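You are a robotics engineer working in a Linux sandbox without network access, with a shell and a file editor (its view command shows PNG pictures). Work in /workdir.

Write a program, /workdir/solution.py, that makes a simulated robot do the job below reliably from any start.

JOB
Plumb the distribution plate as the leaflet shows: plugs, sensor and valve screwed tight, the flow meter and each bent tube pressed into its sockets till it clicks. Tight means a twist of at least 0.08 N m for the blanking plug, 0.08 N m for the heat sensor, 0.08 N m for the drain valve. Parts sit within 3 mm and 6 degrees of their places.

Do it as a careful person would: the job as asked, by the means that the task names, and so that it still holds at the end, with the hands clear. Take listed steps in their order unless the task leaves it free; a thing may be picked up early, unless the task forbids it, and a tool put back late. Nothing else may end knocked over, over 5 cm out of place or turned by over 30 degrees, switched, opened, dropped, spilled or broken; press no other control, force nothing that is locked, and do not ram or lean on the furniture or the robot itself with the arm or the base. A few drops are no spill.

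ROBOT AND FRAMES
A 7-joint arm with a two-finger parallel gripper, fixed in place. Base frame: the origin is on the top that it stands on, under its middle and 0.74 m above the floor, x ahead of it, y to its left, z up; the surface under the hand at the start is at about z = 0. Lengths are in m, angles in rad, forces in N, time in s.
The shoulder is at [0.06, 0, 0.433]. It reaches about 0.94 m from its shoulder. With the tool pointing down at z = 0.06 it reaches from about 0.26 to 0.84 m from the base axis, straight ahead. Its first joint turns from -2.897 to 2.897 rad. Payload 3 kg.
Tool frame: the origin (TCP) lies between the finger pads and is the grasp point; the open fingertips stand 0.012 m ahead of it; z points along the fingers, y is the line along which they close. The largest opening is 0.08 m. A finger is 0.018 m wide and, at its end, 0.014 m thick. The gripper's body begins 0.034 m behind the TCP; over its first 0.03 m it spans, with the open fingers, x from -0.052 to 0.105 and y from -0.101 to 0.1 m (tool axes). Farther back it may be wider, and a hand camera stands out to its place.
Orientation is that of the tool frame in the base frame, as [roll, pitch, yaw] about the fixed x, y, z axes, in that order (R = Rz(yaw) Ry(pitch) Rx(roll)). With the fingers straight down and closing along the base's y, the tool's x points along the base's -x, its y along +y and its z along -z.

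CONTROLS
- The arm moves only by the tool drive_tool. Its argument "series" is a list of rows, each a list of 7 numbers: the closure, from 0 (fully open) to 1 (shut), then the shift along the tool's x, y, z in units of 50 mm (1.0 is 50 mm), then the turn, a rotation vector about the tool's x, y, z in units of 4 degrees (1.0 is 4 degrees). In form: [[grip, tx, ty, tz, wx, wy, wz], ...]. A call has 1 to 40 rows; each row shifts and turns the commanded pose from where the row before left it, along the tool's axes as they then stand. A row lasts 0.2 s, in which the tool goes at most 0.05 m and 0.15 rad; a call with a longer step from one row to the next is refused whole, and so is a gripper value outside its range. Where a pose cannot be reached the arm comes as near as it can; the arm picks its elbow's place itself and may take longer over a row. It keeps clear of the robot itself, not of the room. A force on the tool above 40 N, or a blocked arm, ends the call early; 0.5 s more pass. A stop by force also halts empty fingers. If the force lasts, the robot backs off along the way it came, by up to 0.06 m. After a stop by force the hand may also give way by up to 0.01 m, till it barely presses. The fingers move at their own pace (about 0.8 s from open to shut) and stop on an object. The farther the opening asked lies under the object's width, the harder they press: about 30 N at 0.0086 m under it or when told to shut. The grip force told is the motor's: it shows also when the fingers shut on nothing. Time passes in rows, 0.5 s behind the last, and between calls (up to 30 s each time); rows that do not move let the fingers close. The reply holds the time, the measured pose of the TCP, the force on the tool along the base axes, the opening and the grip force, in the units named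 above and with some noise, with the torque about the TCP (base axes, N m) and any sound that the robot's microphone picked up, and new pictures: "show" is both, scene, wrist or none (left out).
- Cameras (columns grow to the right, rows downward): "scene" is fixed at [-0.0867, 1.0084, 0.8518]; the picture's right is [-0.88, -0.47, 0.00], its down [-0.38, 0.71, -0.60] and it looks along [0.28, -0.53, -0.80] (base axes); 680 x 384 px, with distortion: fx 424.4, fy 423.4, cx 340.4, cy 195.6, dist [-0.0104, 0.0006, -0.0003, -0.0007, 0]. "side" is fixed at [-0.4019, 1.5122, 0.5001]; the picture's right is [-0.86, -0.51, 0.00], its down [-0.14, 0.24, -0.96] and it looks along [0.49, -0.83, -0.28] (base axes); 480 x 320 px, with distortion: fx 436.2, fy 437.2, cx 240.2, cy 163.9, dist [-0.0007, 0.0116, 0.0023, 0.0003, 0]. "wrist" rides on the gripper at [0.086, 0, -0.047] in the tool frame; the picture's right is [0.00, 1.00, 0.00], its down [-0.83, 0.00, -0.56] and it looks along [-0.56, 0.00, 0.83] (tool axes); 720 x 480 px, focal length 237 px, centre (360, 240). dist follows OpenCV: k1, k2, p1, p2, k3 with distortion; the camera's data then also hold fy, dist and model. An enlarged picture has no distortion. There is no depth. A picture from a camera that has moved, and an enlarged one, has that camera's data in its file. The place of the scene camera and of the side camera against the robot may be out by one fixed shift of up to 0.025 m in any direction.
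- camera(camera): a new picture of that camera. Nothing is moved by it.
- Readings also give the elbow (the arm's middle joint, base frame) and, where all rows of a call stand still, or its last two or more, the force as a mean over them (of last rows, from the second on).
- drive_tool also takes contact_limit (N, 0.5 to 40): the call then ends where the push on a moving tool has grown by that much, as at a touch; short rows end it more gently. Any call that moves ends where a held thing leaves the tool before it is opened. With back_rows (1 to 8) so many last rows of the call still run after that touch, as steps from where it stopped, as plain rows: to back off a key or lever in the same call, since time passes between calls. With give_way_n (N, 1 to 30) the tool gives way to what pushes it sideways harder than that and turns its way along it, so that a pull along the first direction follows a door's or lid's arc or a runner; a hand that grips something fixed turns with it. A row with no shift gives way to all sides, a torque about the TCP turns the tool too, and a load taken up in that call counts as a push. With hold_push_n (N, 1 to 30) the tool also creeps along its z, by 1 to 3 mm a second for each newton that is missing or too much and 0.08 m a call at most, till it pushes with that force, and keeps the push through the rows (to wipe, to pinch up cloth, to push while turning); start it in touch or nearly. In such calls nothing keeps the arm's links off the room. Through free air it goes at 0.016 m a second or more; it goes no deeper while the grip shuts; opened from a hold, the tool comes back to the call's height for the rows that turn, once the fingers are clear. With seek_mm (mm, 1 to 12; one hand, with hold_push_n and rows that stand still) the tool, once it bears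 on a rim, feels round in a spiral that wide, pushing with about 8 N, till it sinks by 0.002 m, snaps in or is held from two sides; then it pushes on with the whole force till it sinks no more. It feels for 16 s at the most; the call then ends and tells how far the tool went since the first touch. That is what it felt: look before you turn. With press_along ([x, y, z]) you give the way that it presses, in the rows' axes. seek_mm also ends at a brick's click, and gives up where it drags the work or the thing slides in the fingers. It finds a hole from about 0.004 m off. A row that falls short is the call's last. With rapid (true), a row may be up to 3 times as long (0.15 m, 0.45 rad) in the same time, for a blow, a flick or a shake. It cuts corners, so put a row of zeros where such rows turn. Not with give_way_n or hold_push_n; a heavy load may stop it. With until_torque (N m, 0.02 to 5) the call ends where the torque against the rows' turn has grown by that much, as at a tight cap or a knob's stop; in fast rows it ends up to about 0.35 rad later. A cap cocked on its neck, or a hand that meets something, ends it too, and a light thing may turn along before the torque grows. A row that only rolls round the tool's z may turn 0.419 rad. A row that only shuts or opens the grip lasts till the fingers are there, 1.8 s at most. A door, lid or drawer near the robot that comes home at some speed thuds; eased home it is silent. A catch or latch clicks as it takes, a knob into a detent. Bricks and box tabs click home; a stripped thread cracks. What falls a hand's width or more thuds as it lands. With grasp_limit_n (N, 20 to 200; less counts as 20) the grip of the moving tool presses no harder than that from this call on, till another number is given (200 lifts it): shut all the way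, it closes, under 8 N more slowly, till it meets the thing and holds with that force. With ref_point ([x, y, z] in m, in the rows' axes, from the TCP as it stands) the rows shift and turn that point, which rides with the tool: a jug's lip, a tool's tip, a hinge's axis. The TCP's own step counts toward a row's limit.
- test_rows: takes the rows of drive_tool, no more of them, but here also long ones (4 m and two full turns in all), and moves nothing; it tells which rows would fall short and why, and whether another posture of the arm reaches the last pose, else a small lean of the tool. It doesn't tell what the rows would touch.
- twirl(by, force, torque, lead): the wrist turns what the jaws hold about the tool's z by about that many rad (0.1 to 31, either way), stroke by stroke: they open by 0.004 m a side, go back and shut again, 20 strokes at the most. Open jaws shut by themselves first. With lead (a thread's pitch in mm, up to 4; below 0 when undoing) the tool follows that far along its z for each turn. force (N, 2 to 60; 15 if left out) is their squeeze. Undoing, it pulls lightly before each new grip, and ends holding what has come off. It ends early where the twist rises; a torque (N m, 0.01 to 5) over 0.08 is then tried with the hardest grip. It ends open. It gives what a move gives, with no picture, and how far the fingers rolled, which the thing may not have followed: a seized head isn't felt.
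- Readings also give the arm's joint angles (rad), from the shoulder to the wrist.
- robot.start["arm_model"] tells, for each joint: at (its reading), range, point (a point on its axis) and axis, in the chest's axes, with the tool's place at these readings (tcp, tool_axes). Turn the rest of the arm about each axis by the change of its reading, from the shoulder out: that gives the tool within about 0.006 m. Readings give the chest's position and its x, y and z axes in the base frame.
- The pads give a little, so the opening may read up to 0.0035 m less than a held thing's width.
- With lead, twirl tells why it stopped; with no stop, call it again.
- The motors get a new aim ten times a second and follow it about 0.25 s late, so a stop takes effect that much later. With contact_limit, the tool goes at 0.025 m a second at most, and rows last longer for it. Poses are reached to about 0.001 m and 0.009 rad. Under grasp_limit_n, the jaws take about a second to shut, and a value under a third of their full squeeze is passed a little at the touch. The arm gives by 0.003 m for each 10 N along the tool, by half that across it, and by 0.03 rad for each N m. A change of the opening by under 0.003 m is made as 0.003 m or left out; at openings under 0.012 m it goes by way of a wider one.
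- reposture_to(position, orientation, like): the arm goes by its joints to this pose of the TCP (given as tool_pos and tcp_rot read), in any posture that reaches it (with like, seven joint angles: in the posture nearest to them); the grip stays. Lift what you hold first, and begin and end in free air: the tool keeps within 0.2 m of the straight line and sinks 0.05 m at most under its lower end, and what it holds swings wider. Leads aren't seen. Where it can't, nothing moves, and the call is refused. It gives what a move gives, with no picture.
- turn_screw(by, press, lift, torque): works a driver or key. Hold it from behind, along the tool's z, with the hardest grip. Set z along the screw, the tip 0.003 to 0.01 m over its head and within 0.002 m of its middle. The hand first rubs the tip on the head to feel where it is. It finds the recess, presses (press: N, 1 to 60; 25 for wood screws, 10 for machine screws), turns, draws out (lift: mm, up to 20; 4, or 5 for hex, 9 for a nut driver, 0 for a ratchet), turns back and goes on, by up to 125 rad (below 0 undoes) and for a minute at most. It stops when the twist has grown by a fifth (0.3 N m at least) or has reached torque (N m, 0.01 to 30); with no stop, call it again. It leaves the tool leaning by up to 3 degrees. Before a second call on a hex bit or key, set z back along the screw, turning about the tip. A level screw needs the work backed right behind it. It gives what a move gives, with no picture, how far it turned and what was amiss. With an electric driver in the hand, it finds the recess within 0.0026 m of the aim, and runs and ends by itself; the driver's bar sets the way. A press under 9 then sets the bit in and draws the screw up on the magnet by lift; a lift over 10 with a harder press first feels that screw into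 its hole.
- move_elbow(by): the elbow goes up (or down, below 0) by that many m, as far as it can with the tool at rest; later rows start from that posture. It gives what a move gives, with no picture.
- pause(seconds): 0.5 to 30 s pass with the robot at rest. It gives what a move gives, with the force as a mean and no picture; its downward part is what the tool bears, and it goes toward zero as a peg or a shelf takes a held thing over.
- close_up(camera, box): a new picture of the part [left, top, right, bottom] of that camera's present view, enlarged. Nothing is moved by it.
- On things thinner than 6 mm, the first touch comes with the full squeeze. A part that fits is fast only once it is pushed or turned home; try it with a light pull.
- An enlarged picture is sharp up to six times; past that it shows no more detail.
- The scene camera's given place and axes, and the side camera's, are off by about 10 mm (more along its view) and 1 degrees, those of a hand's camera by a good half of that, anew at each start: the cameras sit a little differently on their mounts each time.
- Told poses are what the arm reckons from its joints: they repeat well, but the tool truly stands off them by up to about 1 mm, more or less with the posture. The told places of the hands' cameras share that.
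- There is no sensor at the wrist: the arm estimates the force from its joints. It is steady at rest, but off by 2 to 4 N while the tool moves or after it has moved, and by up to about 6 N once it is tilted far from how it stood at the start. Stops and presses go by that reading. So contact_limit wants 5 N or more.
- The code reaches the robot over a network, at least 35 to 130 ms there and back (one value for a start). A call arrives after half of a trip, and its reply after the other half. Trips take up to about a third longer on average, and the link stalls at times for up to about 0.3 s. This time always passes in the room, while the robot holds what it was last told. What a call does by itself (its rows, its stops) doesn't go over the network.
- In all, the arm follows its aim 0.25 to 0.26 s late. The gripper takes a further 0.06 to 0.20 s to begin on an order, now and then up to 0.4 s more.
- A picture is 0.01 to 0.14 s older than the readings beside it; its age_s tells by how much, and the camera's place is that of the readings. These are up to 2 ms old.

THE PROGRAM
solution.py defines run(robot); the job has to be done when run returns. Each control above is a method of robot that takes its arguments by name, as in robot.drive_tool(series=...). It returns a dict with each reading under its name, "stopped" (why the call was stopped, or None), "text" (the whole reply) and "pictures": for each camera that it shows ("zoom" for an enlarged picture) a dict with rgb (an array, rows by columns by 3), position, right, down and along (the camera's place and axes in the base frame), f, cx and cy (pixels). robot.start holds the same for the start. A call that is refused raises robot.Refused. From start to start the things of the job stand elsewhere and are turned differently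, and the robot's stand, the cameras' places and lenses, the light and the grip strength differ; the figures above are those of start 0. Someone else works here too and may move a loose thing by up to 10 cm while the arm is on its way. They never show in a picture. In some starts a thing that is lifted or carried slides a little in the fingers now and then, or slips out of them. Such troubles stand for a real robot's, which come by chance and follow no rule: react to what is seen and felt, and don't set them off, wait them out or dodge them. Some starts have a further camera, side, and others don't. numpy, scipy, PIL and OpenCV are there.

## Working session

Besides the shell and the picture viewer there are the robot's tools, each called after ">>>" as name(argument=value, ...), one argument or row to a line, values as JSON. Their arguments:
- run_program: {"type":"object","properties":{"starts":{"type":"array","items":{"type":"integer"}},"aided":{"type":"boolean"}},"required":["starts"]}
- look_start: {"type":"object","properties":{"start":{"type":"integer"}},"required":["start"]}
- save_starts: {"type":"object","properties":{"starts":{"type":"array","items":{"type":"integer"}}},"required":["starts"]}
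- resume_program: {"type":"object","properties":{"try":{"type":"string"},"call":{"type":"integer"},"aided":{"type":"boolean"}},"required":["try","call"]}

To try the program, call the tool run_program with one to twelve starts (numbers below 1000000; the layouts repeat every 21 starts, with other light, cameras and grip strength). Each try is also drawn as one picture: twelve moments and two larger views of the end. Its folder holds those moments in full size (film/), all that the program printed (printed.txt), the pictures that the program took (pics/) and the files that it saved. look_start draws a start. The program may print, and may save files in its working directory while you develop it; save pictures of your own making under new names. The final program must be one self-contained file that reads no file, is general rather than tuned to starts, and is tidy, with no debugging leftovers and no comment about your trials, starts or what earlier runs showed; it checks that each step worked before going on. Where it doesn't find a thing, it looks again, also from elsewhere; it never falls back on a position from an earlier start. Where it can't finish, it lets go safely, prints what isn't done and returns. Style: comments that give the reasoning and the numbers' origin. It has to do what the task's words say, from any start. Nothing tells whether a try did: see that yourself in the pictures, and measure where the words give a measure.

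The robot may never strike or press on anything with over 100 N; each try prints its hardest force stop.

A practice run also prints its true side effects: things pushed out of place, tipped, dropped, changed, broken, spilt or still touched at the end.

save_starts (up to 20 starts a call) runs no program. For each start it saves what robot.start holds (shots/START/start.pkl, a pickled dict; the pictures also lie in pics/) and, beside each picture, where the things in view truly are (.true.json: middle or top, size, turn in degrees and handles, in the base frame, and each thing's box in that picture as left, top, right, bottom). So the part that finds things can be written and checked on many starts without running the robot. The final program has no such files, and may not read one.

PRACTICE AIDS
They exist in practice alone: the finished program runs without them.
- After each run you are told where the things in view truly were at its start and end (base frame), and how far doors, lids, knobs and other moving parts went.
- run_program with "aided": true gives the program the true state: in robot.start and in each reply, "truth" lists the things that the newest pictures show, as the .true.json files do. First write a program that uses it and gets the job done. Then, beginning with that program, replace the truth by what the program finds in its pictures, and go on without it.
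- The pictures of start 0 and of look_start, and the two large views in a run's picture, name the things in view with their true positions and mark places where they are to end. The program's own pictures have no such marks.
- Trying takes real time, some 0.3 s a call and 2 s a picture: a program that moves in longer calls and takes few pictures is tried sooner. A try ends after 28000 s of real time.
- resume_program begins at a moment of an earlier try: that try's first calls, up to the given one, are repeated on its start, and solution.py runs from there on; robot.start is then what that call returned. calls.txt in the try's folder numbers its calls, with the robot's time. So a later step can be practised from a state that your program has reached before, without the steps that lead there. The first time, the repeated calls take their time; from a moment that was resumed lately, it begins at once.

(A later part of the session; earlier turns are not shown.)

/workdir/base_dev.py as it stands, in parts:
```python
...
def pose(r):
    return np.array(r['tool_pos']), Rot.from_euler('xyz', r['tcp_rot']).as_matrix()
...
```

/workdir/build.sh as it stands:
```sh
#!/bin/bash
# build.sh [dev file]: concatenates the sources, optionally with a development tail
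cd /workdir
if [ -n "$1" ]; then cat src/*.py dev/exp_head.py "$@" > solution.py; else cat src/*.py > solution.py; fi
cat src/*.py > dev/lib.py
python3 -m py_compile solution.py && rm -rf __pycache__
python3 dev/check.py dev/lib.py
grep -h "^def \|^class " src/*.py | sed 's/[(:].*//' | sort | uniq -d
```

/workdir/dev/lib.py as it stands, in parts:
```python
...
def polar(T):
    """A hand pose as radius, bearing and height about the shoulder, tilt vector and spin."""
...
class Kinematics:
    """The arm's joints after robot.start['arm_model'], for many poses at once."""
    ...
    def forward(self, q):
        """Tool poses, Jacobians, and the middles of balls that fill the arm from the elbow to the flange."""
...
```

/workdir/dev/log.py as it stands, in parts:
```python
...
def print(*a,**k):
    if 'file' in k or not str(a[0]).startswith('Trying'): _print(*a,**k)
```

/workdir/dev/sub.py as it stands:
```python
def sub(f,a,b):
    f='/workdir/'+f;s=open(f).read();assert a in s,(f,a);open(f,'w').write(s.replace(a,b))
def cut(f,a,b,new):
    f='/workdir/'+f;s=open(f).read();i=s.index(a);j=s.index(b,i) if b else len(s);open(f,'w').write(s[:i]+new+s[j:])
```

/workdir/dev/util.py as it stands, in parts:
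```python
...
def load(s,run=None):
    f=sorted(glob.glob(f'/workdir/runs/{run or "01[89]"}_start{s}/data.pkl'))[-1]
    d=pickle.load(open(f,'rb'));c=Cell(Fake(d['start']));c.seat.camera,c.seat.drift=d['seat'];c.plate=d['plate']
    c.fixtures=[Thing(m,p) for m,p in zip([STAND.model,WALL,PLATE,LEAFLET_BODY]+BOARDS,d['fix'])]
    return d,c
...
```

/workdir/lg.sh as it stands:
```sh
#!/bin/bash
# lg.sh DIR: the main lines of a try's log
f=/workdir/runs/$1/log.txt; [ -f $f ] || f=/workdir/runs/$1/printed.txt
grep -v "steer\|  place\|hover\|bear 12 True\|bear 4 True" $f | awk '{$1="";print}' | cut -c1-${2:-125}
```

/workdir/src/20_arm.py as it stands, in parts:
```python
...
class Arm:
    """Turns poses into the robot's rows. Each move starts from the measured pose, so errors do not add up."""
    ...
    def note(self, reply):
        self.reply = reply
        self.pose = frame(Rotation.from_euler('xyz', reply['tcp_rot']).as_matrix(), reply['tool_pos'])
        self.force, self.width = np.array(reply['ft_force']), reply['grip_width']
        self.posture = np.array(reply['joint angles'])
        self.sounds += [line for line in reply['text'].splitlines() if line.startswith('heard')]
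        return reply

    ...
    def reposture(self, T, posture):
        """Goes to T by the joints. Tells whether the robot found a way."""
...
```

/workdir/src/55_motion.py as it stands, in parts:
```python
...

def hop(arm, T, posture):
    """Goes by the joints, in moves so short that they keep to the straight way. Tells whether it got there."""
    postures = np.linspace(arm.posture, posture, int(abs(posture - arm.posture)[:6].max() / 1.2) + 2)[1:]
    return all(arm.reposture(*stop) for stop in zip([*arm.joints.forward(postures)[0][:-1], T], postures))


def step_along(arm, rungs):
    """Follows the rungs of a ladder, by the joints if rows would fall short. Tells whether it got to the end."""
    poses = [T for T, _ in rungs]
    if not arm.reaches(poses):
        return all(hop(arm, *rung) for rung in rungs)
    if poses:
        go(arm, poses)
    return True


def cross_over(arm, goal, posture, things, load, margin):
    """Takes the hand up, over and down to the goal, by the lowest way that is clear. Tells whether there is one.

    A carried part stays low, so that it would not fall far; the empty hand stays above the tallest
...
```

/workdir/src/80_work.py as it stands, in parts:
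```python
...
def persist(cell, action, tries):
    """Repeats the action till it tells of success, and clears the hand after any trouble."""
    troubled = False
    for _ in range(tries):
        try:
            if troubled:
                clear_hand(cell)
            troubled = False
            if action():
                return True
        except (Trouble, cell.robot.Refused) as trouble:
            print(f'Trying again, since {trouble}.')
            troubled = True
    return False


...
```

```bash
cd /workdir; ./lg.sh 035_start57 170 | grep -v "wrist out"
```

```text
 0 search table
 40 stock ['green', 'red', 'orange', 'blue', 'gold', 'meter', 'white', 'silver', 'sensor', 'plug', 'plug', 'plug'] doubt ['valve', 'valve']
 40 truth [([278.0, -234.0, 10.0], 90)]
 56 inspect valve 0.45 [ 277.75 -233.97 9.65] lean 91 err [-0.3 0. -0.4] tilt 90.6/90
 71 inspect valve 0.10 [ 307.84 -486.83 30.36] lean 8 err [ 29.8 -252.8 20.4] tilt 7.8/90
 81 inspect plug 0.66 [ 26.81 -250.11 7.85] lean 0 err [ 0.8 -0.1 -0.1] tilt 0.0/0
 81 plan plug 0.51 t0/0 hold [ 0. 0. 12.] True
 100 took call 83 w 17.4 short [0.1 0. 0.05]
 103 DROP plug lift [ 26.2 -250. 49. ] plate [429.28 -20.37 49.06]
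 108 EXC call 88 dropped | advance lift_off _drop
 108 search plug [ 0.03 -0.25 0.03]
 123 stock ['green', 'red', 'orange', 'blue', 'gold', 'meter', 'white', 'silver', 'sensor', 'plug', 'plug', 'valve', 'plug'] doubt []
 123 truth []
 128 inspect plug 0.68 [ 25.8 -249.94 7.85] lean 0 err [-0.2 0.1 -0.1] tilt 0.0/0
 128 plan plug 0.51 t0/0 hold [ 0. 0. 12.] True
 143 took call 118 w 17.6 short [ 0.23 0. -0.04]
 149 REFUSED 121 reposture_to it found no way there; nothing moved
 149 NOHOP 121 [ 0.56 -0.36 0.15 -0. -0. 0.62] [-0.36 0.5 -0. 2.18 -0. 0.46 -0.62] [-2.43 0.5 0.94 2.63 2.04 -0.45 -2.6 ]
 150 REFUSED 123 reposture_to it found no way there; nothing moved
 150 NOHOP 123 [ 0.56 -0.36 0.17 -0. -0. 0.62] [-0.36 0.46 -0. 2.19 -0. 0.49 -0.62] [-2.5 0.45 1. 2.61 2.19 -0.47 -2.76]
 151 REFUSED 125 reposture_to it found no way there; nothing moved
 151 NOHOP 125 [ 0.56 -0.36 0.19 -0. -0. 0.62] [-0.36 0.41 -0. 2.2 -0. 0.53 -0.62] [-2.57 0.41 1.06 2.58 2.33 -0.5 -2.91]
 153 REFUSED 127 reposture_to it found no way there; nothing moved
 153 NOHOP 127 [ 0.56 -0.36 0.21 -0. -0. 0.62] [-0.36 0.37 -0. 2.2 -0. 0.57 -0.62] [-2.65 0.36 1.12 2.57 2.46 -0.53 -3.06]
 153 REFUSED 127 reposture_to it found no way there; nothing moved
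 153 NOHOP 127 [ 0.56 -0.36 0.23 -0. -0. 0.62] [-0.36 0.32 -0. 2.2 -0. 0.62 -0.62] [-2.65 0.36 1.12 2.57 2.46 -0.53 -3.06]
 153 REFUSED 127 reposture_to it found no way there; nothing moved
 153 NOHOP 127 [ 0.56 -0.36 0.25 -0. -0. 0.62] [-0.36 0.28 -0. 2.2 -0. 0.66 -0.62] [-2.65 0.36 1.12 2.57 2.46 -0.53 -3.06]
 153 REFUSED 127 reposture_to it found no way there; nothing moved
 153 NOHOP 127 [ 0.56 -0.36 0.27 -0. -0. 0.62] [-0.36 0.24 -0. 2.19 -0. 0.71 -0.62] [-2.65 0.36 1.12 2.57 2.46 -0.53 -3.06]
 153 REFUSED 127 reposture_to it found no way there; nothing moved
 153 NOHOP 127 [ 0.56 -0.36 0.29 -0. -0. 0.62] [-0.36 0.21 -0. 2.18 -0. 0.75 -0.62] [-2.65 0.36 1.12 2.57 2.46 -0.53 -3.06]
 153 REFUSED 127 reposture_to it found no way there; nothing moved
 153 NOHOP 127 [ 0.56 -0.36 0.31 -0. -0. 0.62] [-0.36 0.17 -0. 2.17 -0. 0.8 -0.62] [-2.65 0.36 1.12 2.57 2.46 -0.53 -3.06]
 153 REFUSED 127 reposture_to it found no way there; nothing moved
 153 NOHOP 127 [ 0.56 -0.36 0.33 -0. -0. 0.62] [-0.36 0.14 -0. 2.16 -0. 0.84 -0.62] [-2.65 0.36 1.12 2.57 2.46 -0.53 -3.06]
 153 REFUSED 127 reposture_to it found no way there; nothing moved
 153 NOHOP 127 [ 0.56 -0.36 0.35 -0. -0. 0.62] [-0.36 0.11 -0. 2.14 -0. 0.89 -0.62] [-2.65 0.36 1.12 2.57 2.46 -0.53 -3.06]
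 153 REFUSED 127 reposture_to it found no way there; nothing moved
 153 NOHOP 127 [ 0.56 -0.36 0.37 -0. -0. 0.62] [-0.36 0.09 -0. 2.12 -0. 0.94 -0.62] [-2.65 0.36 1.12 2.57 2.46 -0.53 -3.06]
 153 REFUSED 127 reposture_to it found no way there; nothing moved
 153 NOHOP 127 [ 0.56 -0.36 0.39 -0. -0. 0.62] [-0.36 0.06 -0. 2.09 -0. 0.99 -0.62] [-2.65 0.36 1.12 2.57 2.46 -0.53 -3.06]
 153 REFUSED 127 reposture_to it found no way there; nothing moved
 153 NOHOP 127 [ 0.56 -0.36 0.41 -0. -0. 0.62] [-0.36 0.04 -0. 2.06 -0. 1.04 -0.62] [-2.65 0.36 1.12 2.57 2.46 -0.53 -3.06]
 153 REFUSED 127 reposture_to it found no way there; nothing moved
 153 NOHOP 127 [ 0.56 -0.36 0.43 -0. -0. 0.62] [-0.36 0.02 -0. 2.03 -0. 1.09 -0.62] [-2.65 0.36 1.12 2.57 2.46 -0.53 -3.06]
 153 REFUSED 127 reposture_to it found no way there; nothing moved
 153 NOHOP 127 [ 0.56 -0.36 0.45 -0. -0. 0.62] [-0.36 0.01 -0. 2. -0. 1.14 -0.62] [-2.65 0.36 1.12 2.57 2.46 -0.53 -3.06]
 153 REFUSED 127 reposture_to it found no way there; nothing moved
 153 NOHOP 127 [ 0.56 -0.36 0.47 -0. -0. 0.62] [-0.36 -0. -0. 1.96 -0. 1.18 -0.62] [-2.65 0.36 1.12 2.57 2.46 -0.53 -3.06]
 153 REFUSED 127 reposture_to it found no way there; nothing moved
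 153 NOHOP 127 [ 0.56 -0.36 0.49 -0. -0. 0.62] [-0.36 -0.01 -0. 1.92 -0. 1.23 -0.62] [-2.65 0.36 1.12 2.57 2.46 -0.53 -3.06]
 153 NOWAY 127 [ 0.29 -1.71 0.21 -0. 0.01 0.68] [ 0.56 -0.36 0.07 -0. -0. 0.62] [-2.65 0.36 1.12 2.57 2.46 -0.53 -3.06]
 153 REFUSED 127 reposture_to it found no way there; nothing moved
 153 NOHOP 127 [ 0.42 -1.71 0.24 0. 0. 0.79] [-1.71 -0. 0. 2.66 0. 0.48 -0.78] [-2.65 0.36 1.12 2.57 2.46 -0.53 -3.06]
 153 REFUSED 127 reposture_to it found no way there; nothing moved
 153 NOHOP 127 [ 0.42 -1.71 0.24 0. 0. 0.79] [-1.71 -0. 0. 2.66 0. 0.48 -0.78] [-2.65 0.36 1.12 2.57 2.46 -0.53 -3.06]
 153 REFUSED 127 reposture_to it found no way there; nothing moved
 153 NOHOP 127 [ 0.42 -1.71 0.26 0. 0. 0.79] [-1.71 -0.06 0. 2.66 0. 0.54 -0.78] [-2.65 0.36 1.12 2.57 2.46 -0.53 -3.06]
 153 REFUSED 127 reposture_to it found no way there; nothing moved
 153 NOHOP 127 [ 0.42 -1.71 0.28 0. 0. 0.79] [-1.71 -0.11 0. 2.65 0. 0.6 -0.78] [-2.65 0.36 1.12 2.57 2.46 -0.53 -3.06]
 153 REFUSED 127 reposture_to it found no way there; nothing moved
 153 NOHOP 127 [ 0.42 -1.71 0.3 0. 0. 0.79] [-1.71 -0.16 0. 2.64 0. 0.66 -0.78] [-2.65 0.36 1.12 2.57 2.46 -0.53 -3.06]
 153 REFUSED 127 reposture_to it found no way there; nothing moved
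 153 NOHOP 127 [ 0.42 -1.71 0.32 0. 0. 0.79] [-1.71 -0.21 0. 2.62 0. 0.73 -0.78] [-2.65 0.36 1.12 2.57 2.46 -0.53 -3.06]
 153 REFUSED 127 reposture_to it found no way there; nothing moved
 153 NOHOP 127 [ 0.42 -1.71 0.34 0. 0. 0.79] [-1.71 -0.25 0. 2.6 0. 0.79 -0.78] [-2.65 0.36 1.12 2.57 2.46 -0.53 -3.06]
 153 REFUSED 127 reposture_to it found no way there; nothing moved
 153 NOHOP 127 [ 0.42 -1.71 0.36 0. 0. 0.79] [-1.71 -0.29 0. 2.58 0. 0.85 -0.78] [-2.65 0.36 1.12 2.57 2.46 -0.53 -3.06]
 153 REFUSED 127 reposture_to it found no way there; nothing moved
 153 NOHOP 127 [ 0.42 -1.71 0.38 0. 0. 0.79] [-1.71 -0.32 0. 2.56 0. 0.91 -0.78] [-2.65 0.36 1.12 2.57 2.46 -0.53 -3.06]
 153 REFUSED 127 reposture_to it found no way there; nothing moved
 153 NOHOP 127 [ 0.42 -1.71 0.4 0. 0. 0.79] [-1.71 -0.35 0. 2.53 0. 0.96 -0.78] [-2.65 0.36 1.12 2.57 2.46 -0.53 -3.06]
 153 REFUSED 127 reposture_to it found no way there; nothing moved
 153 NOHOP 127 [ 0.42 -1.71 0.42 0. 0. 0.79] [-1.71 -0.37 0. 2.49 0. 1.02 -0.78] [-2.65 0.36 1.12 2.57 2.46 -0.53 -3.06]
 153 REFUSED 127 reposture_to it found no way there; nothing moved
 153 NOHOP 127 [ 0.42 -1.71 0.44 0. 0. 0.79] [-1.71 -0.39 0. 2.46 0. 1.08 -0.78] [-2.65 0.36 1.12 2.57 2.46 -0.53 -3.06]
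 153 REFUSED 127 reposture_to it found no way there; nothing moved
 153 NOHOP 127 [ 0.42 -1.71 0.46 0. 0. 0.79] [-1.71 -0.41 0. 2.42 0. 1.13 -0.78] [-2.65 0.36 1.12 2.57 2.46 -0.53 -3.06]
 153 REFUSED 127 reposture_to it found no way there; nothing moved
 153 NOHOP 127 [ 0.42 -1.71 0.48 0. 0. 0.79] [-1.71 -0.42 0. 2.38 0. 1.18 -0.78] [-2.65 0.36 1.12 2.57 2.46 -0.53 -3.06]
 153 REFUSED 127 reposture_to it found no way there; nothing moved
 153 NOHOP 127 [ 0.42 -1.71 0.5 0. 0. 0.79] [-1.71 -0.43 0. 2.34 0. 1.24 -0.78] [-2.65 0.36 1.12 2.57 2.46 -0.53 -3.06]
 153 NOWAY 127 [ 0.29 -1.71 0.21 -0. 0.01 0.68] [ 0.42 -1.71 0.24 0. 0. 0.79] [-2.65 0.36 1.12 2.57 2.46 -0.53 -3.06]
 172 inhand 0.30 #0 [0.1 0.4] [ 3. 15.] shift [0.3 0. 0.6] rot [-0. 0.1 -0. ] err [-0.4 0.3 0.7] tilt 0.5/0
 175 inhand 0.36 #0 [0.59 0.39] [ 2. 15.] shift [0.1 0. 0.3] rot [-0. -0.2 -0. ] err [0.4 0.1 0.1] tilt 0.3/1
 190 bear 4 False [-2.4 0. 5.7] z 4.7
 209 inspect white 0.59 [ 488.22 -401.58 23.52] lean 0 err [ 0.2 -0.6 -2.6] tilt 0.1/0
 209 plan white 0.09 t0/0 hold [-0. 0. 40.] True
 225 took call 176 w 12.6 short [-0.11 0. -0.64]
 230 DROP white hop [ 503.4 -324.5 120.3] plate [-47.85 54.62 120.26]
 235 EXC call 184 dropped | advance lower_in carry_to carry_to travel cross_over hop _drop
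 235 search white [ 0.5 -0.32 0.08]
 251 stock ['green', 'red', 'orange', 'blue', 'gold', 'meter', 'silver', 'sensor', 'plug', 'plug', 'valve', 'white'] doubt []
 251 truth []
 261 inspect white 0.76 [ 525.76 -319.43 42.33] lean 65 err [-0.3 2.7 0.3] tilt 65.2/66
 261 plan white 1.83 t30/34 hold [-35. 0. 19.] True
 281 took call 210 w 13.4 short [-0.07 0. 0.02]
 291 STOP 216 drive_tool stopped in row 4: the held thing left the tool [ 537.4 -252. 86.3] [-0.2, 0.1, -0.3]
 292 EXC call 216 the white tube is not in the fingers | advance lower_in carry_to carry_to check_hold check_hold
 292 search white [ 0.51 -0.27 0.06]
 307 stock ['green', 'red', 'orange', 'blue', 'gold', 'meter', 'silver', 'sensor', 'plug', 'plug', 'valve', 'white'] doubt []
 307 truth []
 317 inspect white 0.80 [ 496.4 -285.23 33.74] lean 90 err [-1.7 -2.4 0.7] tilt 89.6/90
 317 plan white 2.82 t44/44 hold [-35. 0. 19.] lean89 False
 337 took call 244 w 13.2 short [0.68 0. 0.36]
 345 inhand 0.48 #1 [0.6 0.56] [14. 22.] shift [1. 1. 0.5] rot [-1.8 0. -2.3] err [ 1.7 -2. -0.1] tilt 89.3/90
 355 set down, call 258
 365 inspect white 0.86 [736.44 12.82 7.22] lean 90 err [ 2.6 -1.3 0.2] tilt 89.5/90
 365 plan white 2.57 t29/54 hold [-35. 0. 23.] lean5 False
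 383 took call 277 w 13.6 short [0.1 0. 0.01]
 392 inhand 0.46 #0 [0.66 0.44] [ 9. 15.] shift [ 4.5 -0.1 0.6] rot [-4. -2.9 0.1] err [-0.3 -0.8 -2.4] tilt 8.9/11
 403 set down, call 292
 414 inspect white 0.60 [598.95 12.82 23.52] lean 0 err [-0. -0.2 -2.6] tilt 0.0/0
 414 plan white 0.09 t0/0 hold [-0. 0. 40.] True
 428 took call 310 w 12.6 short [ 0.08 0. -0.62]
 435 inhand 0.62 #0 [0.82 0.62] [ 9. 11.] shift [0. 0. 1.5] rot [-0.2 0.6 -0. ] err [-0.7 -0.1 -1.6] tilt 0.4/0
 439 inhand 0.68 #0 [0.88 0.69] [ 9. 12.] shift [0. 0.1 1.6] rot [-0.1 1. 0.1] err [-0.3 -0.3 -1.9] tilt 0.3/1
 463 bear 28 True [-9.4 3. 17.1] z 0.7
 470 SEAT white [0.5 2.5] err [ 0.5 0.1 -2.2] tilt 0.0/0 call 351
 475 SEAT white [-0.3 -0.4] err [ 0.5 0.1 -2.2] tilt 0.0/0 call 356
```

```bash
cd /workdir; cat dev/util.py | head -40; sed -n 115,135p runs/035_start57/calls.txt | cut -c1-330; cat > /tmp/t.py <<'EOF'
import sys; sys.path.insert(0,'dev')
from lib import *
import pickle
np.set_printoptions(precision=2,suppress=True,linewidth=160)
d=pickle.load(open('runs/035_start57/k0127_way.pkl','rb'))
K=Kinematics(d['start']);print(K.low,K.high)
for a,b in [([-2.43,.5,.94,2.63,2.04,-.45,-2.6],[-.36,.5,0,2.18,0,.46,-.62]),([-2.65,.36,1.12,2.57,2.46,-.53,-3.06],[-1.71,0,0,2.66,0,.48,-.78])]:
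    q=np.linspace(a,b,13);T=K.forward(q)[0]
    for t,qq in zip(T,q): print(polar(t),qq)
    print()
EOF
python3 /tmp/t.py
```

```text
from lib import *
import pickle,time,glob,json,sys
np.set_printoptions(suppress=True,linewidth=200,precision=2)
def unpack(p,seat=Seat()):
    return View({**p,'rgb':cv2.imdecode(p['rgb'],1)},seat.place(p['hand']),p['hand'],p.get('opening',0.08))
def save(name,ims,cols,sc=1):
    h=max(x.shape[0] for x in ims);w=max(x.shape[1] for x in ims);b=[]
    for x in ims:
        if x.ndim==2: x=np.dstack([x]*3)
        y=np.zeros((h,w,3),np.uint8);y[:x.shape[0],:x.shape[1]]=np.clip(x,0,255)
        b.append(y if sc==1 else cv2.resize(y,None,fx=sc,fy=sc,interpolation=cv2.INTER_AREA if sc<1 else cv2.INTER_CUBIC))
    while len(b)%cols: b.append(np.zeros_like(b[0]))
    cv2.imwrite('/workdir/pics/'+name+'.png',np.vstack([np.hstack(b[i:i+cols]) for i in range(0,len(b),cols)])[...,::-1])
def draw(view,model,T,im=None,col=(255,0,255),hidden=None,sc=1):
    im=(view.rgb.copy() if sc==1 else cv2.resize(view.rgb,None,fx=sc,fy=sc,interpolation=cv2.INTER_CUBIC)) if im is None else im
    p,t,w=model.contour(put(inv(T),view.eye))
    if hidden is not None and len(p):
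        k=~hidden(put(T,p),view);p,t=p[k],t[k]
    for a,b in zip(view.pixels(put(T,p-t*.0004)),view.pixels(put(T,p+t*.0004))):
        if abs(a).max()<5000 and abs(b).max()<5000: cv2.line(im,tuple((((a+.5)*sc-.5)*16).astype(int).tolist()),tuple((((b+.5)*sc-.5)*16).astype(int).tolist()),col,1,cv2.LINE_AA,4)
    return im
def nohide(p,v): return np.zeros(len(p),bool)
def kind_of(t):
    return [k for k in KINDS if k.name==t['name'].replace('bent ','')][0]
def true_pose(t):
    k=kind_of(t);H=[T for kk,T in STEPS if kk is k][0]
    R=rot(Z*t['yaw']*DEG)@H[:3,:3]
    return frame(R,[*t['centre'][:2],t['foot_top_z'][0]])
def crop(v,k,T,size=240,hidden=None,txt=''):
    c=v.pixels(put(T,k.middle));h=max(20,length(k.shape.high-k.middle)*1.35*v.f/put(inv(v.pose),put(T,k.middle))[2]);z=size/2/h
    M=np.array([[z,0,size/2-z*c[0]],[0,z,size/2-z*c[1]]])
    w=View(dict(rgb=cv2.warpAffine(v.rgb,M,(size,size),flags=cv2.INTER_CUBIC),f=v.f*z,cx=0,cy=0),v.pose,v.hand,v.opening);w.centre=M@[*v.centre,1]
    im=draw(w,k,T,hidden=hidden);cv2.putText(im,txt,(2,14),0,.5,(255,255,0),1);return im
def bestviews(V,k,T):
    p=put(T,k.middle)
    return sorted([v for v in V if v.shows(v.pixels(p),15)],key=lambda v:length(v.eye-p))
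class Fake:
    class Refused(Exception): pass
    def __init__(s,start): s.start=start
def load(s,run=None):
115 138.1 s drive_tool
116 141.0 s drive_tool
117 142.2 s drive_tool
118 143.3 s drive_tool
119 146.1 s drive_tool
120 146.7 s test_rows
121 149.0 s drive_tool
122 149.4 s test_rows
123 150.3 s drive_tool
124 150.7 s test_rows
125 151.7 s drive_tool
126 152.0 s test_rows
127 153.0 s drive_tool
128 165.5 s reposture_to
129 167.7 s reposture_to
130 169.8 s reposture_to
131 171.7 s reposture_to
132 171.7 s test_rows
133 172.7 s drive_tool
134 172.8 s close_up
135 172.9 s close_up
[-2.86 -1.73 -2.86  0.1  -2.86 -0.58 -3.65] [2.86 1.73 2.86 3.04 2.86 3.12 2.08]
[ 0.29 -1.71  0.15 -0.    0.01  0.68] [-2.43  0.5   0.94  2.63  2.04 -0.45 -2.6 ]
[ 0.33 -1.6   0.14  0.03 -0.08  0.65] [-2.26  0.5   0.86  2.59  1.87 -0.37 -2.44]
[ 0.38 -1.49  0.14  0.06 -0.16  0.63] [-2.08  0.5   0.78  2.55  1.7  -0.3  -2.27]
[ 0.41 -1.37  0.13  0.11 -0.22  0.61] [-1.91  0.5   0.7   2.52  1.53 -0.22 -2.1 ]
[ 0.45 -1.25  0.14  0.15 -0.26  0.6 ] [-1.74  0.5   0.63  2.48  1.36 -0.15 -1.94]
[ 0.48 -1.12  0.14  0.19 -0.28  0.59] [-1.57  0.5   0.55  2.44  1.19 -0.07 -1.77]
[ 0.5  -1.    0.14  0.22 -0.28  0.58] [-1.4   0.5   0.47  2.41  1.02  0.01 -1.61]
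[ 0.52 -0.88  0.14  0.24 -0.26  0.58] [-1.22  0.5   0.39  2.37  0.85  0.08 -1.45]
[ 0.53 -0.76  0.15  0.24 -0.21  0.59] [-1.05  0.5   0.31  2.33  0.68  0.16 -1.28]
[ 0.54 -0.65  0.15  0.22 -0.16  0.59] [-0.88  0.5   0.23  2.29  0.51  0.23 -1.12]
[ 0.55 -0.54  0.15  0.17 -0.1   0.6 ] [-0.7   0.5   0.16  2.25  0.34  0.31 -0.95]
[ 0.55 -0.45  0.15  0.1  -0.05  0.61] [-0.53  0.5   0.08  2.22  0.17  0.38 -0.79]
[ 0.56 -0.36  0.16 -0.   -0.    0.62] [-0.36  0.5   0.    2.18  0.    0.46 -0.62]

[ 0.29 -1.71  0.21 -0.    0.02  0.69] [-2.65  0.36  1.12  2.57  2.46 -0.53 -3.06]
[ 0.32 -1.78  0.2  -0.04 -0.1   0.75] [-2.57  0.33  1.03  2.58  2.25 -0.45 -2.87]
[ 0.36 -1.82  0.2  -0.04 -0.21  0.78] [-2.49  0.3   0.93  2.58  2.05 -0.36 -2.68]
[ 0.39 -1.83  0.2  -0.01 -0.29  0.8 ] [-2.42  0.27  0.84  2.59  1.84 -0.28 -2.49]
[ 0.42 -1.82  0.21  0.03 -0.34  0.81] [-2.34  0.24  0.75  2.6   1.64 -0.19 -2.3 ]
[ 0.44 -1.8   0.21  0.08 -0.37  0.82] [-2.26  0.21  0.65  2.61  1.44 -0.11 -2.11]
[ 0.46 -1.78  0.22  0.12 -0.37  0.82] [-2.18  0.18  0.56  2.62  1.23 -0.03 -1.92]
[ 0.46 -1.75  0.23  0.15 -0.34  0.81] [-2.1   0.15  0.47  2.62  1.03  0.06 -1.73]
[ 0.46 -1.72  0.23  0.17 -0.29  0.81] [-2.02  0.12  0.37  2.63  0.82  0.14 -1.54]
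[ 0.46 -1.7   0.23  0.16 -0.22  0.8 ] [-1.94  0.09  0.28  2.64  0.61  0.23 -1.35]
[ 0.45 -1.69  0.24  0.14 -0.15  0.79] [-1.87  0.06  0.19  2.65  0.41  0.31 -1.16]
[ 0.44 -1.69  0.24  0.08 -0.07  0.78] [-1.79  0.03  0.09  2.65  0.21  0.4  -0.97]
[ 0.42 -1.71  0.24 -0.   -0.    0.78] [-1.71  0.    0.    2.66  0.    0.48 -0.78]
```

```bash
cd /workdir; cat dev/exp_head.py; cat > /tmp/e.py <<'EOF'
def run(robot):
    import pickle
    d=pickle.load(open('/workdir/runs/035_start57/k0127_way.pkl','rb'))
    class R:
        Refused=robot.Refused;start=d['start']
        def __getattr__(s,n): return getattr(robot,n)
    arm=Arm(R());arm.note(robot.start);arm.opening=0
    a=arm.posture.copy();A=arm.pose.copy();print(a)
    for b in ([-1.71,0,0,2.66,0,.48,-.78],[-.36,.32,0,2.2,0,.62,-.62]):
      for s in (.1,.2,.27,.33,.4,.5,.6,.7,.85,1):
        q=a+s*(np.array(b)-a);T=arm.joints.forward(q[None])[0][0];t=arm.reply['t']
        ok=arm.reposture(T,q);print(s,ok,q,arm.posture-q if ok else '','%.1f'%(arm.reply['t']-t))
        if ok:
            for k in (0,.1,.2,.4,.6):
                if arm.reposture(arm.joints.forward((a+k*(q-a))[None])[0][0],a+k*(q-a)) and (k==0 or arm.reposture(A,a)): break
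            print('    back',k,arm.posture-a)
EOF
./build.sh /tmp/e.py
```

```text
np.set_printoptions(suppress=True,linewidth=200,precision=2)
import pickle,time
def err6(a,T):
    return np.r_[(a.pose[:3,3]-T[:3,3]),rotvec(a.pose[:3,:3]@T[:3,:3].T)]*1e3
25 lines over 120 
```

>>> resume_program(
  try="035_start57",
  call=127,
)

```text
start 57: the program ran to its end; ended at 174 s after 27 calls; force stops 0; side effects: blank plug is still touched; picture: runs/036_start57/film.png
truly, at the start (base frame, m): blanking plug middle [0.28, -0.199, 0.01], turned 114.0 degrees; blanking plug middle [0.181, -0.526, 0.008], turned 135.0 degrees; blanking plug middle [0.026, -0.25, 0.008], turned 152.0 degrees; heat sensor middle [0.13, -0.19, 0.02], turned 0.0 degrees; drain valve middle [0.278, -0.234, 0.01], turned -145.0 degrees; flow meter middle [0.121, -0.437, 0.022], turned -102.0 degrees; red bent tube middle [0.332, -0.085, 0.025], turned 105.0 degrees; white bent tube middle [0.488, -0.401, 0.026], turned 147.0 degrees; blue bent tube middle [0.66, -0.28, 0.029], turned 180.0 degrees; gold bent tube middle [0.423, -0.114, 0.037], turned 117.0 degrees; green bent tube middle [0.757, -0.281, 0.04], turned -108.0 degrees; orange bent tube middle [0.124, -0.316, 0.051], turned -180.0 degrees; silver bent tube middle [0.804, -0.281, 0.052], turned -56.0 degrees; leaflet middle [0.483, -0.569, 0.133], turned -179.0 degrees
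truly, at the end (base frame, m): blanking plug middle [0.28, -0.199, 0.01], turned 114.0 degrees; blanking plug middle [0.181, -0.526, 0.008], turned 135.0 degrees; blanking plug middle [0.02, -0.289, 0.197], turned 171.0 degrees; heat sensor middle [0.13, -0.19, 0.02], turned 0.0 degrees; drain valve middle [0.278, -0.234, 0.01], turned -145.0 degrees; flow meter middle [0.121, -0.437, 0.022], turned -102.0 degrees; red bent tube middle [0.332, -0.085, 0.025], turned 105.0 degrees; white bent tube middle [0.488, -0.401, 0.026], turned 147.0 degrees; blue bent tube middle [0.66, -0.28, 0.029], turned 180.0 degrees; gold bent tube middle [0.423, -0.114, 0.037], turned 117.0 degrees; green bent tube middle [0.757, -0.281, 0.04], turned -108.0 degrees; orange bent tube middle [0.124, -0.316, 0.051], turned -180.0 degrees; silver bent tube middle [0.804, -0.281, 0.052], turned -56.0 degrees; drip towel middle [-0.277, -0.07, 0.02], its own corners [[-0.249, -0.011, 0.001], [-0.363, -0.044, 0.001], [-0.371, -0.113, 0.001], [-0.162, -0.166, 0.002]], 29% lying open
[-2.65  0.36  1.12  2.57  2.46 -0.53 -3.05]
0.1 True [-2.56  0.32  1.01  2.58  2.22 -0.43 -2.83] [ 0.05 -0.02 -0.06 -0.01  0.06  0.02 -0.06] 1.0
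    back 0 [-0.01  0.    0.01  0.   -0.01 -0.    0.01]
0.2 True [-2.46  0.28  0.9   2.58  1.97 -0.33 -2.6 ] [ 0.03 -0.01 -0.03 -0.    0.02  0.01 -0.02] 1.4
    back 0 [-0.01  0.    0.01  0.   -0.01 -0.    0.01]
0.27 True [-2.4   0.26  0.82  2.59  1.8  -0.26 -2.44] [ 0.01 -0.   -0.01  0.   -0.01  0.    0.01] 1.7
    back 0 [-0.03  0.02  0.03  0.01 -0.03 -0.01  0.03]
0.33 True [-2.34  0.24  0.75  2.6   1.65 -0.19 -2.3 ] [-0.03  0.01  0.03 -0.01  0.01 -0.01 -0.02] 1.9
    back 0 [-0.02  0.01  0.03  0.01 -0.03 -0.01  0.03]
0.4 False [-2.27  0.21  0.67  2.6   1.48 -0.12 -2.14]  0.0
0.5 False [-2.18  0.18  0.56  2.61  1.23 -0.02 -1.92]  0.0
0.6 False [-2.09  0.14  0.45  2.62  0.99  0.08 -1.69]  0.0
0.7 False [-1.99  0.11  0.34  2.63  0.74  0.18 -1.46]  0.0
0.85 False [-1.85  0.05  0.17  2.65  0.37  0.33 -1.12]  0.0
1 False [-1.71  0.    0.    2.66  0.    0.48 -0.78]  0.0
0.1 True [-2.42  0.35  1.01  2.53  2.22 -0.41 -2.81] [ 0.   -0.   -0.01 -0.    0.01  0.   -0.01] 1.5
    back 0 [-0.03  0.02  0.04  0.01 -0.05 -0.01  0.06]
0.2 True [-2.19  0.35  0.9   2.49  1.97 -0.3  -2.57] [-0.02  0.01  0.02 -0.   -0.   -0.01 -0.  ] 1.5
    back 0 [-0.03  0.02  0.03  0.   -0.03 -0.01  0.03]
0.27 True [-2.03  0.35  0.82  2.47  1.8  -0.22 -2.4 ] [-0.03  0.01  0.04  0.02 -0.07 -0.01  0.06] 1.7
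    back 0 [ 0.05 -0.02 -0.06 -0.01  0.06  0.01 -0.06]
0.33 False [-1.89  0.34  0.75  2.45  1.65 -0.15 -2.25]  0.0
0.4 False [-1.73  0.34  0.67  2.42  1.48 -0.07 -2.08]  0.0
0.5 False [-1.5   0.34  0.56  2.38  1.23  0.05 -1.84]  0.0
0.6 False [-1.28  0.33  0.45  2.35  0.99  0.16 -1.59]  0.0
0.7 False [-1.05  0.33  0.34  2.31  0.74  0.28 -1.35]  0.0
0.85 False [-0.7   0.33  0.17  2.25  0.37  0.45 -0.98]  0.0
1 False [-0.36  0.32  0.    2.2   0.    0.62 -0.62]  0.0
```

```bash
cd /workdir/dev; cat > /tmp/ed.py <<'EOF'
from sub import *
cut('src/55_motion.py','def hop(','def step_along','''def hop(arm, T, posture):
    """Goes by the joints, in moves so short that they keep to the straight way. Tells whether it got there.

    While the wrist flips over, the robot takes only still shorter moves.
    """
    for _ in range(12):
        way = posture - arm.posture
        for share in np.array([1, 0.6, 0.3]) / (int(abs(way[:6]).max() / 1.2) + 1):
            stop = arm.posture + share * way
            if arm.reposture(T if share == 1 else arm.joints.forward(stop[None])[0][0], stop):
                break
        else:
            return False
        if share == 1:
            return True
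    return False


''')
EOF
PYTHONPATH=. python3 /tmp/ed.py; cd ..; cat > /tmp/e.py <<'EOF'
def run(robot):
    import pickle
    d=pickle.load(open('/workdir/runs/035_start57/k0127_way.pkl','rb'))
    class R:
        Refused=robot.Refused;start=d['start']
        def __getattr__(s,n): return getattr(robot,n)
    arm=Arm(R());arm.note(robot.start);arm.opening=0
    rp=arm.reposture
    def f(T,q):
        r=rp(T,q);print('   ',r,q,arm.posture-q if r else '');return r
    arm.reposture=f
    a=arm.posture.copy();A=arm.pose.copy();print(a)
    for b in ([-1.71,0,0,2.66,0,.48,-.78],[-.36,.32,0,2.2,0,.62,-.62]):
        b=np.array(b);print('out',hop(arm,arm.joints.forward(b[None])[0][0],b))
        print('back',hop(arm,A,a))
EOF
./build.sh /tmp/e.py; sed -n '/^def hop/,/^def step_along/p' solution.py | head -30
```

```text
25 lines over 120 
def hop(arm, T, posture):
    """Goes by the joints, in moves so short that they keep to the straight way. Tells whether it got there.

    While the wrist flips over, the robot takes only still shorter moves.
    """
    for _ in range(12):
        way = posture - arm.posture
        for share in np.array([1, 0.6, 0.3]) / (int(abs(way[:6]).max() / 1.2) + 1):
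            stop = arm.posture + share * way
            if arm.reposture(T if share == 1 else arm.joints.forward(stop[None])[0][0], stop):
                break
        else:
            return False
        if share == 1:
            return True
    return False


def step_along(arm, rungs):
```

>>> resume_program(
  try="035_start57",
  call=127,
)

```text
start 57: the program crashed; ended at 159 s after 6 calls; force stops 0; side effects: none; picture: runs/037_start57/film.png
truly, at the start (base frame, m): blanking plug middle [0.28, -0.199, 0.01], turned 114.0 degrees; blanking plug middle [0.181, -0.526, 0.008], turned 135.0 degrees; blanking plug middle [0.026, -0.25, 0.008], turned 152.0 degrees; heat sensor middle [0.13, -0.19, 0.02], turned 0.0 degrees; drain valve middle [0.278, -0.234, 0.01], turned -145.0 degrees; flow meter middle [0.121, -0.437, 0.022], turned -102.0 degrees; red bent tube middle [0.332, -0.085, 0.025], turned 105.0 degrees; white bent tube middle [0.488, -0.401, 0.026], turned 147.0 degrees; blue bent tube middle [0.66, -0.28, 0.029], turned 180.0 degrees; gold bent tube middle [0.423, -0.114, 0.037], turned 117.0 degrees; green bent tube middle [0.757, -0.281, 0.04], turned -108.0 degrees; orange bent tube middle [0.124, -0.316, 0.051], turned -180.0 degrees; silver bent tube middle [0.804, -0.281, 0.052], turned -56.0 degrees; leaflet middle [0.483, -0.569, 0.133], turned -179.0 degrees
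truly, at the end (base frame, m): blanking plug middle [0.28, -0.199, 0.01], turned 114.0 degrees; blanking plug middle [0.181, -0.526, 0.008], turned 135.0 degrees; blanking plug middle [0.016, -0.477, 0.008], turned 158.0 degrees; heat sensor middle [0.13, -0.19, 0.02], turned 0.0 degrees; drain valve middle [0.278, -0.234, 0.01], turned -145.0 degrees; flow meter middle [0.121, -0.437, 0.022], turned -102.0 degrees; red bent tube middle [0.332, -0.085, 0.025], turned 105.0 degrees; white bent tube middle [0.488, -0.401, 0.026], turned 147.0 degrees; blue bent tube middle [0.66, -0.28, 0.029], turned 180.0 degrees; gold bent tube middle [0.423, -0.114, 0.037], turned 117.0 degrees; green bent tube middle [0.757, -0.281, 0.04], turned -108.0 degrees; orange bent tube middle [0.124, -0.316, 0.051], turned -180.0 degrees; silver bent tube middle [0.804, -0.281, 0.052], turned -56.0 degrees
[-2.65  0.36  1.12  2.57  2.46 -0.53 -3.05]
    False [-2.34  0.24  0.75  2.6   1.64 -0.19 -2.3 ] 
    True [-2.46  0.28  0.9   2.58  1.97 -0.33 -2.6 ] [-0.    0.   -0.   -0.    0.01 -0.   -0.01]
    False [-2.09  0.14  0.45  2.62  0.99  0.08 -1.69] 
    True [-2.24  0.2   0.63  2.6   1.39 -0.09 -2.06] [ 0.05 -0.01 -0.05 -0.    0.01  0.01 -0.  ]
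    True [-1.95  0.1   0.29  2.63  0.7   0.2  -1.42] [-0.04 -0.    0.04  0.   -0.    0.   -0.  ]
Traceback (most recent call last):
  File "solution.py", line 2441, in run
    b=np.array(b);print('out',hop(arm,arm.joints.forward(b[None])[0][0],b))
                              ~~~^^^^^^^^^^^^^^^^^^^^^^^^^^^^^^^^^^^^^^^^^
  File "solution.py", line 1336, in hop
    if arm.reposture(T if share == 1 else arm.joints.forward(stop[None])[0][0], stop):
       ~~~~~~~~~~~~~^^^^^^^^^^^^^^^^^^^^^^^^^^^^^^^^^^^^^^^^^^^^^^^^^^^^^^^^^^^^^^^^^
  File "solution.py", line 2437, in f
    r=rp(T,q);print('   ',r,q,arm.posture-q if r else '');return r
  File "solution.py", line 266, in reposture
    raise Trouble(f"the arm was stopped: {self.reply['stopped']}")
<run_path>.Trouble: the arm was stopped: the held thing left the tool; the commanded pose is now the measured one
```

```bash
cd /workdir/dev; cat > /tmp/ed.py <<'EOF'
from sub import *
sub('src/80_work.py','''        except (Trouble, cell.robot.Refused) as trouble:''','''        except Exception as trouble:        # a refused call or a fit without a result is met like any other trouble''')
EOF
PYTHONPATH=. python3 /tmp/ed.py; cd ..; ./build.sh dev/log.py dev/drop.py
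```

```text
25 lines over 120 
```

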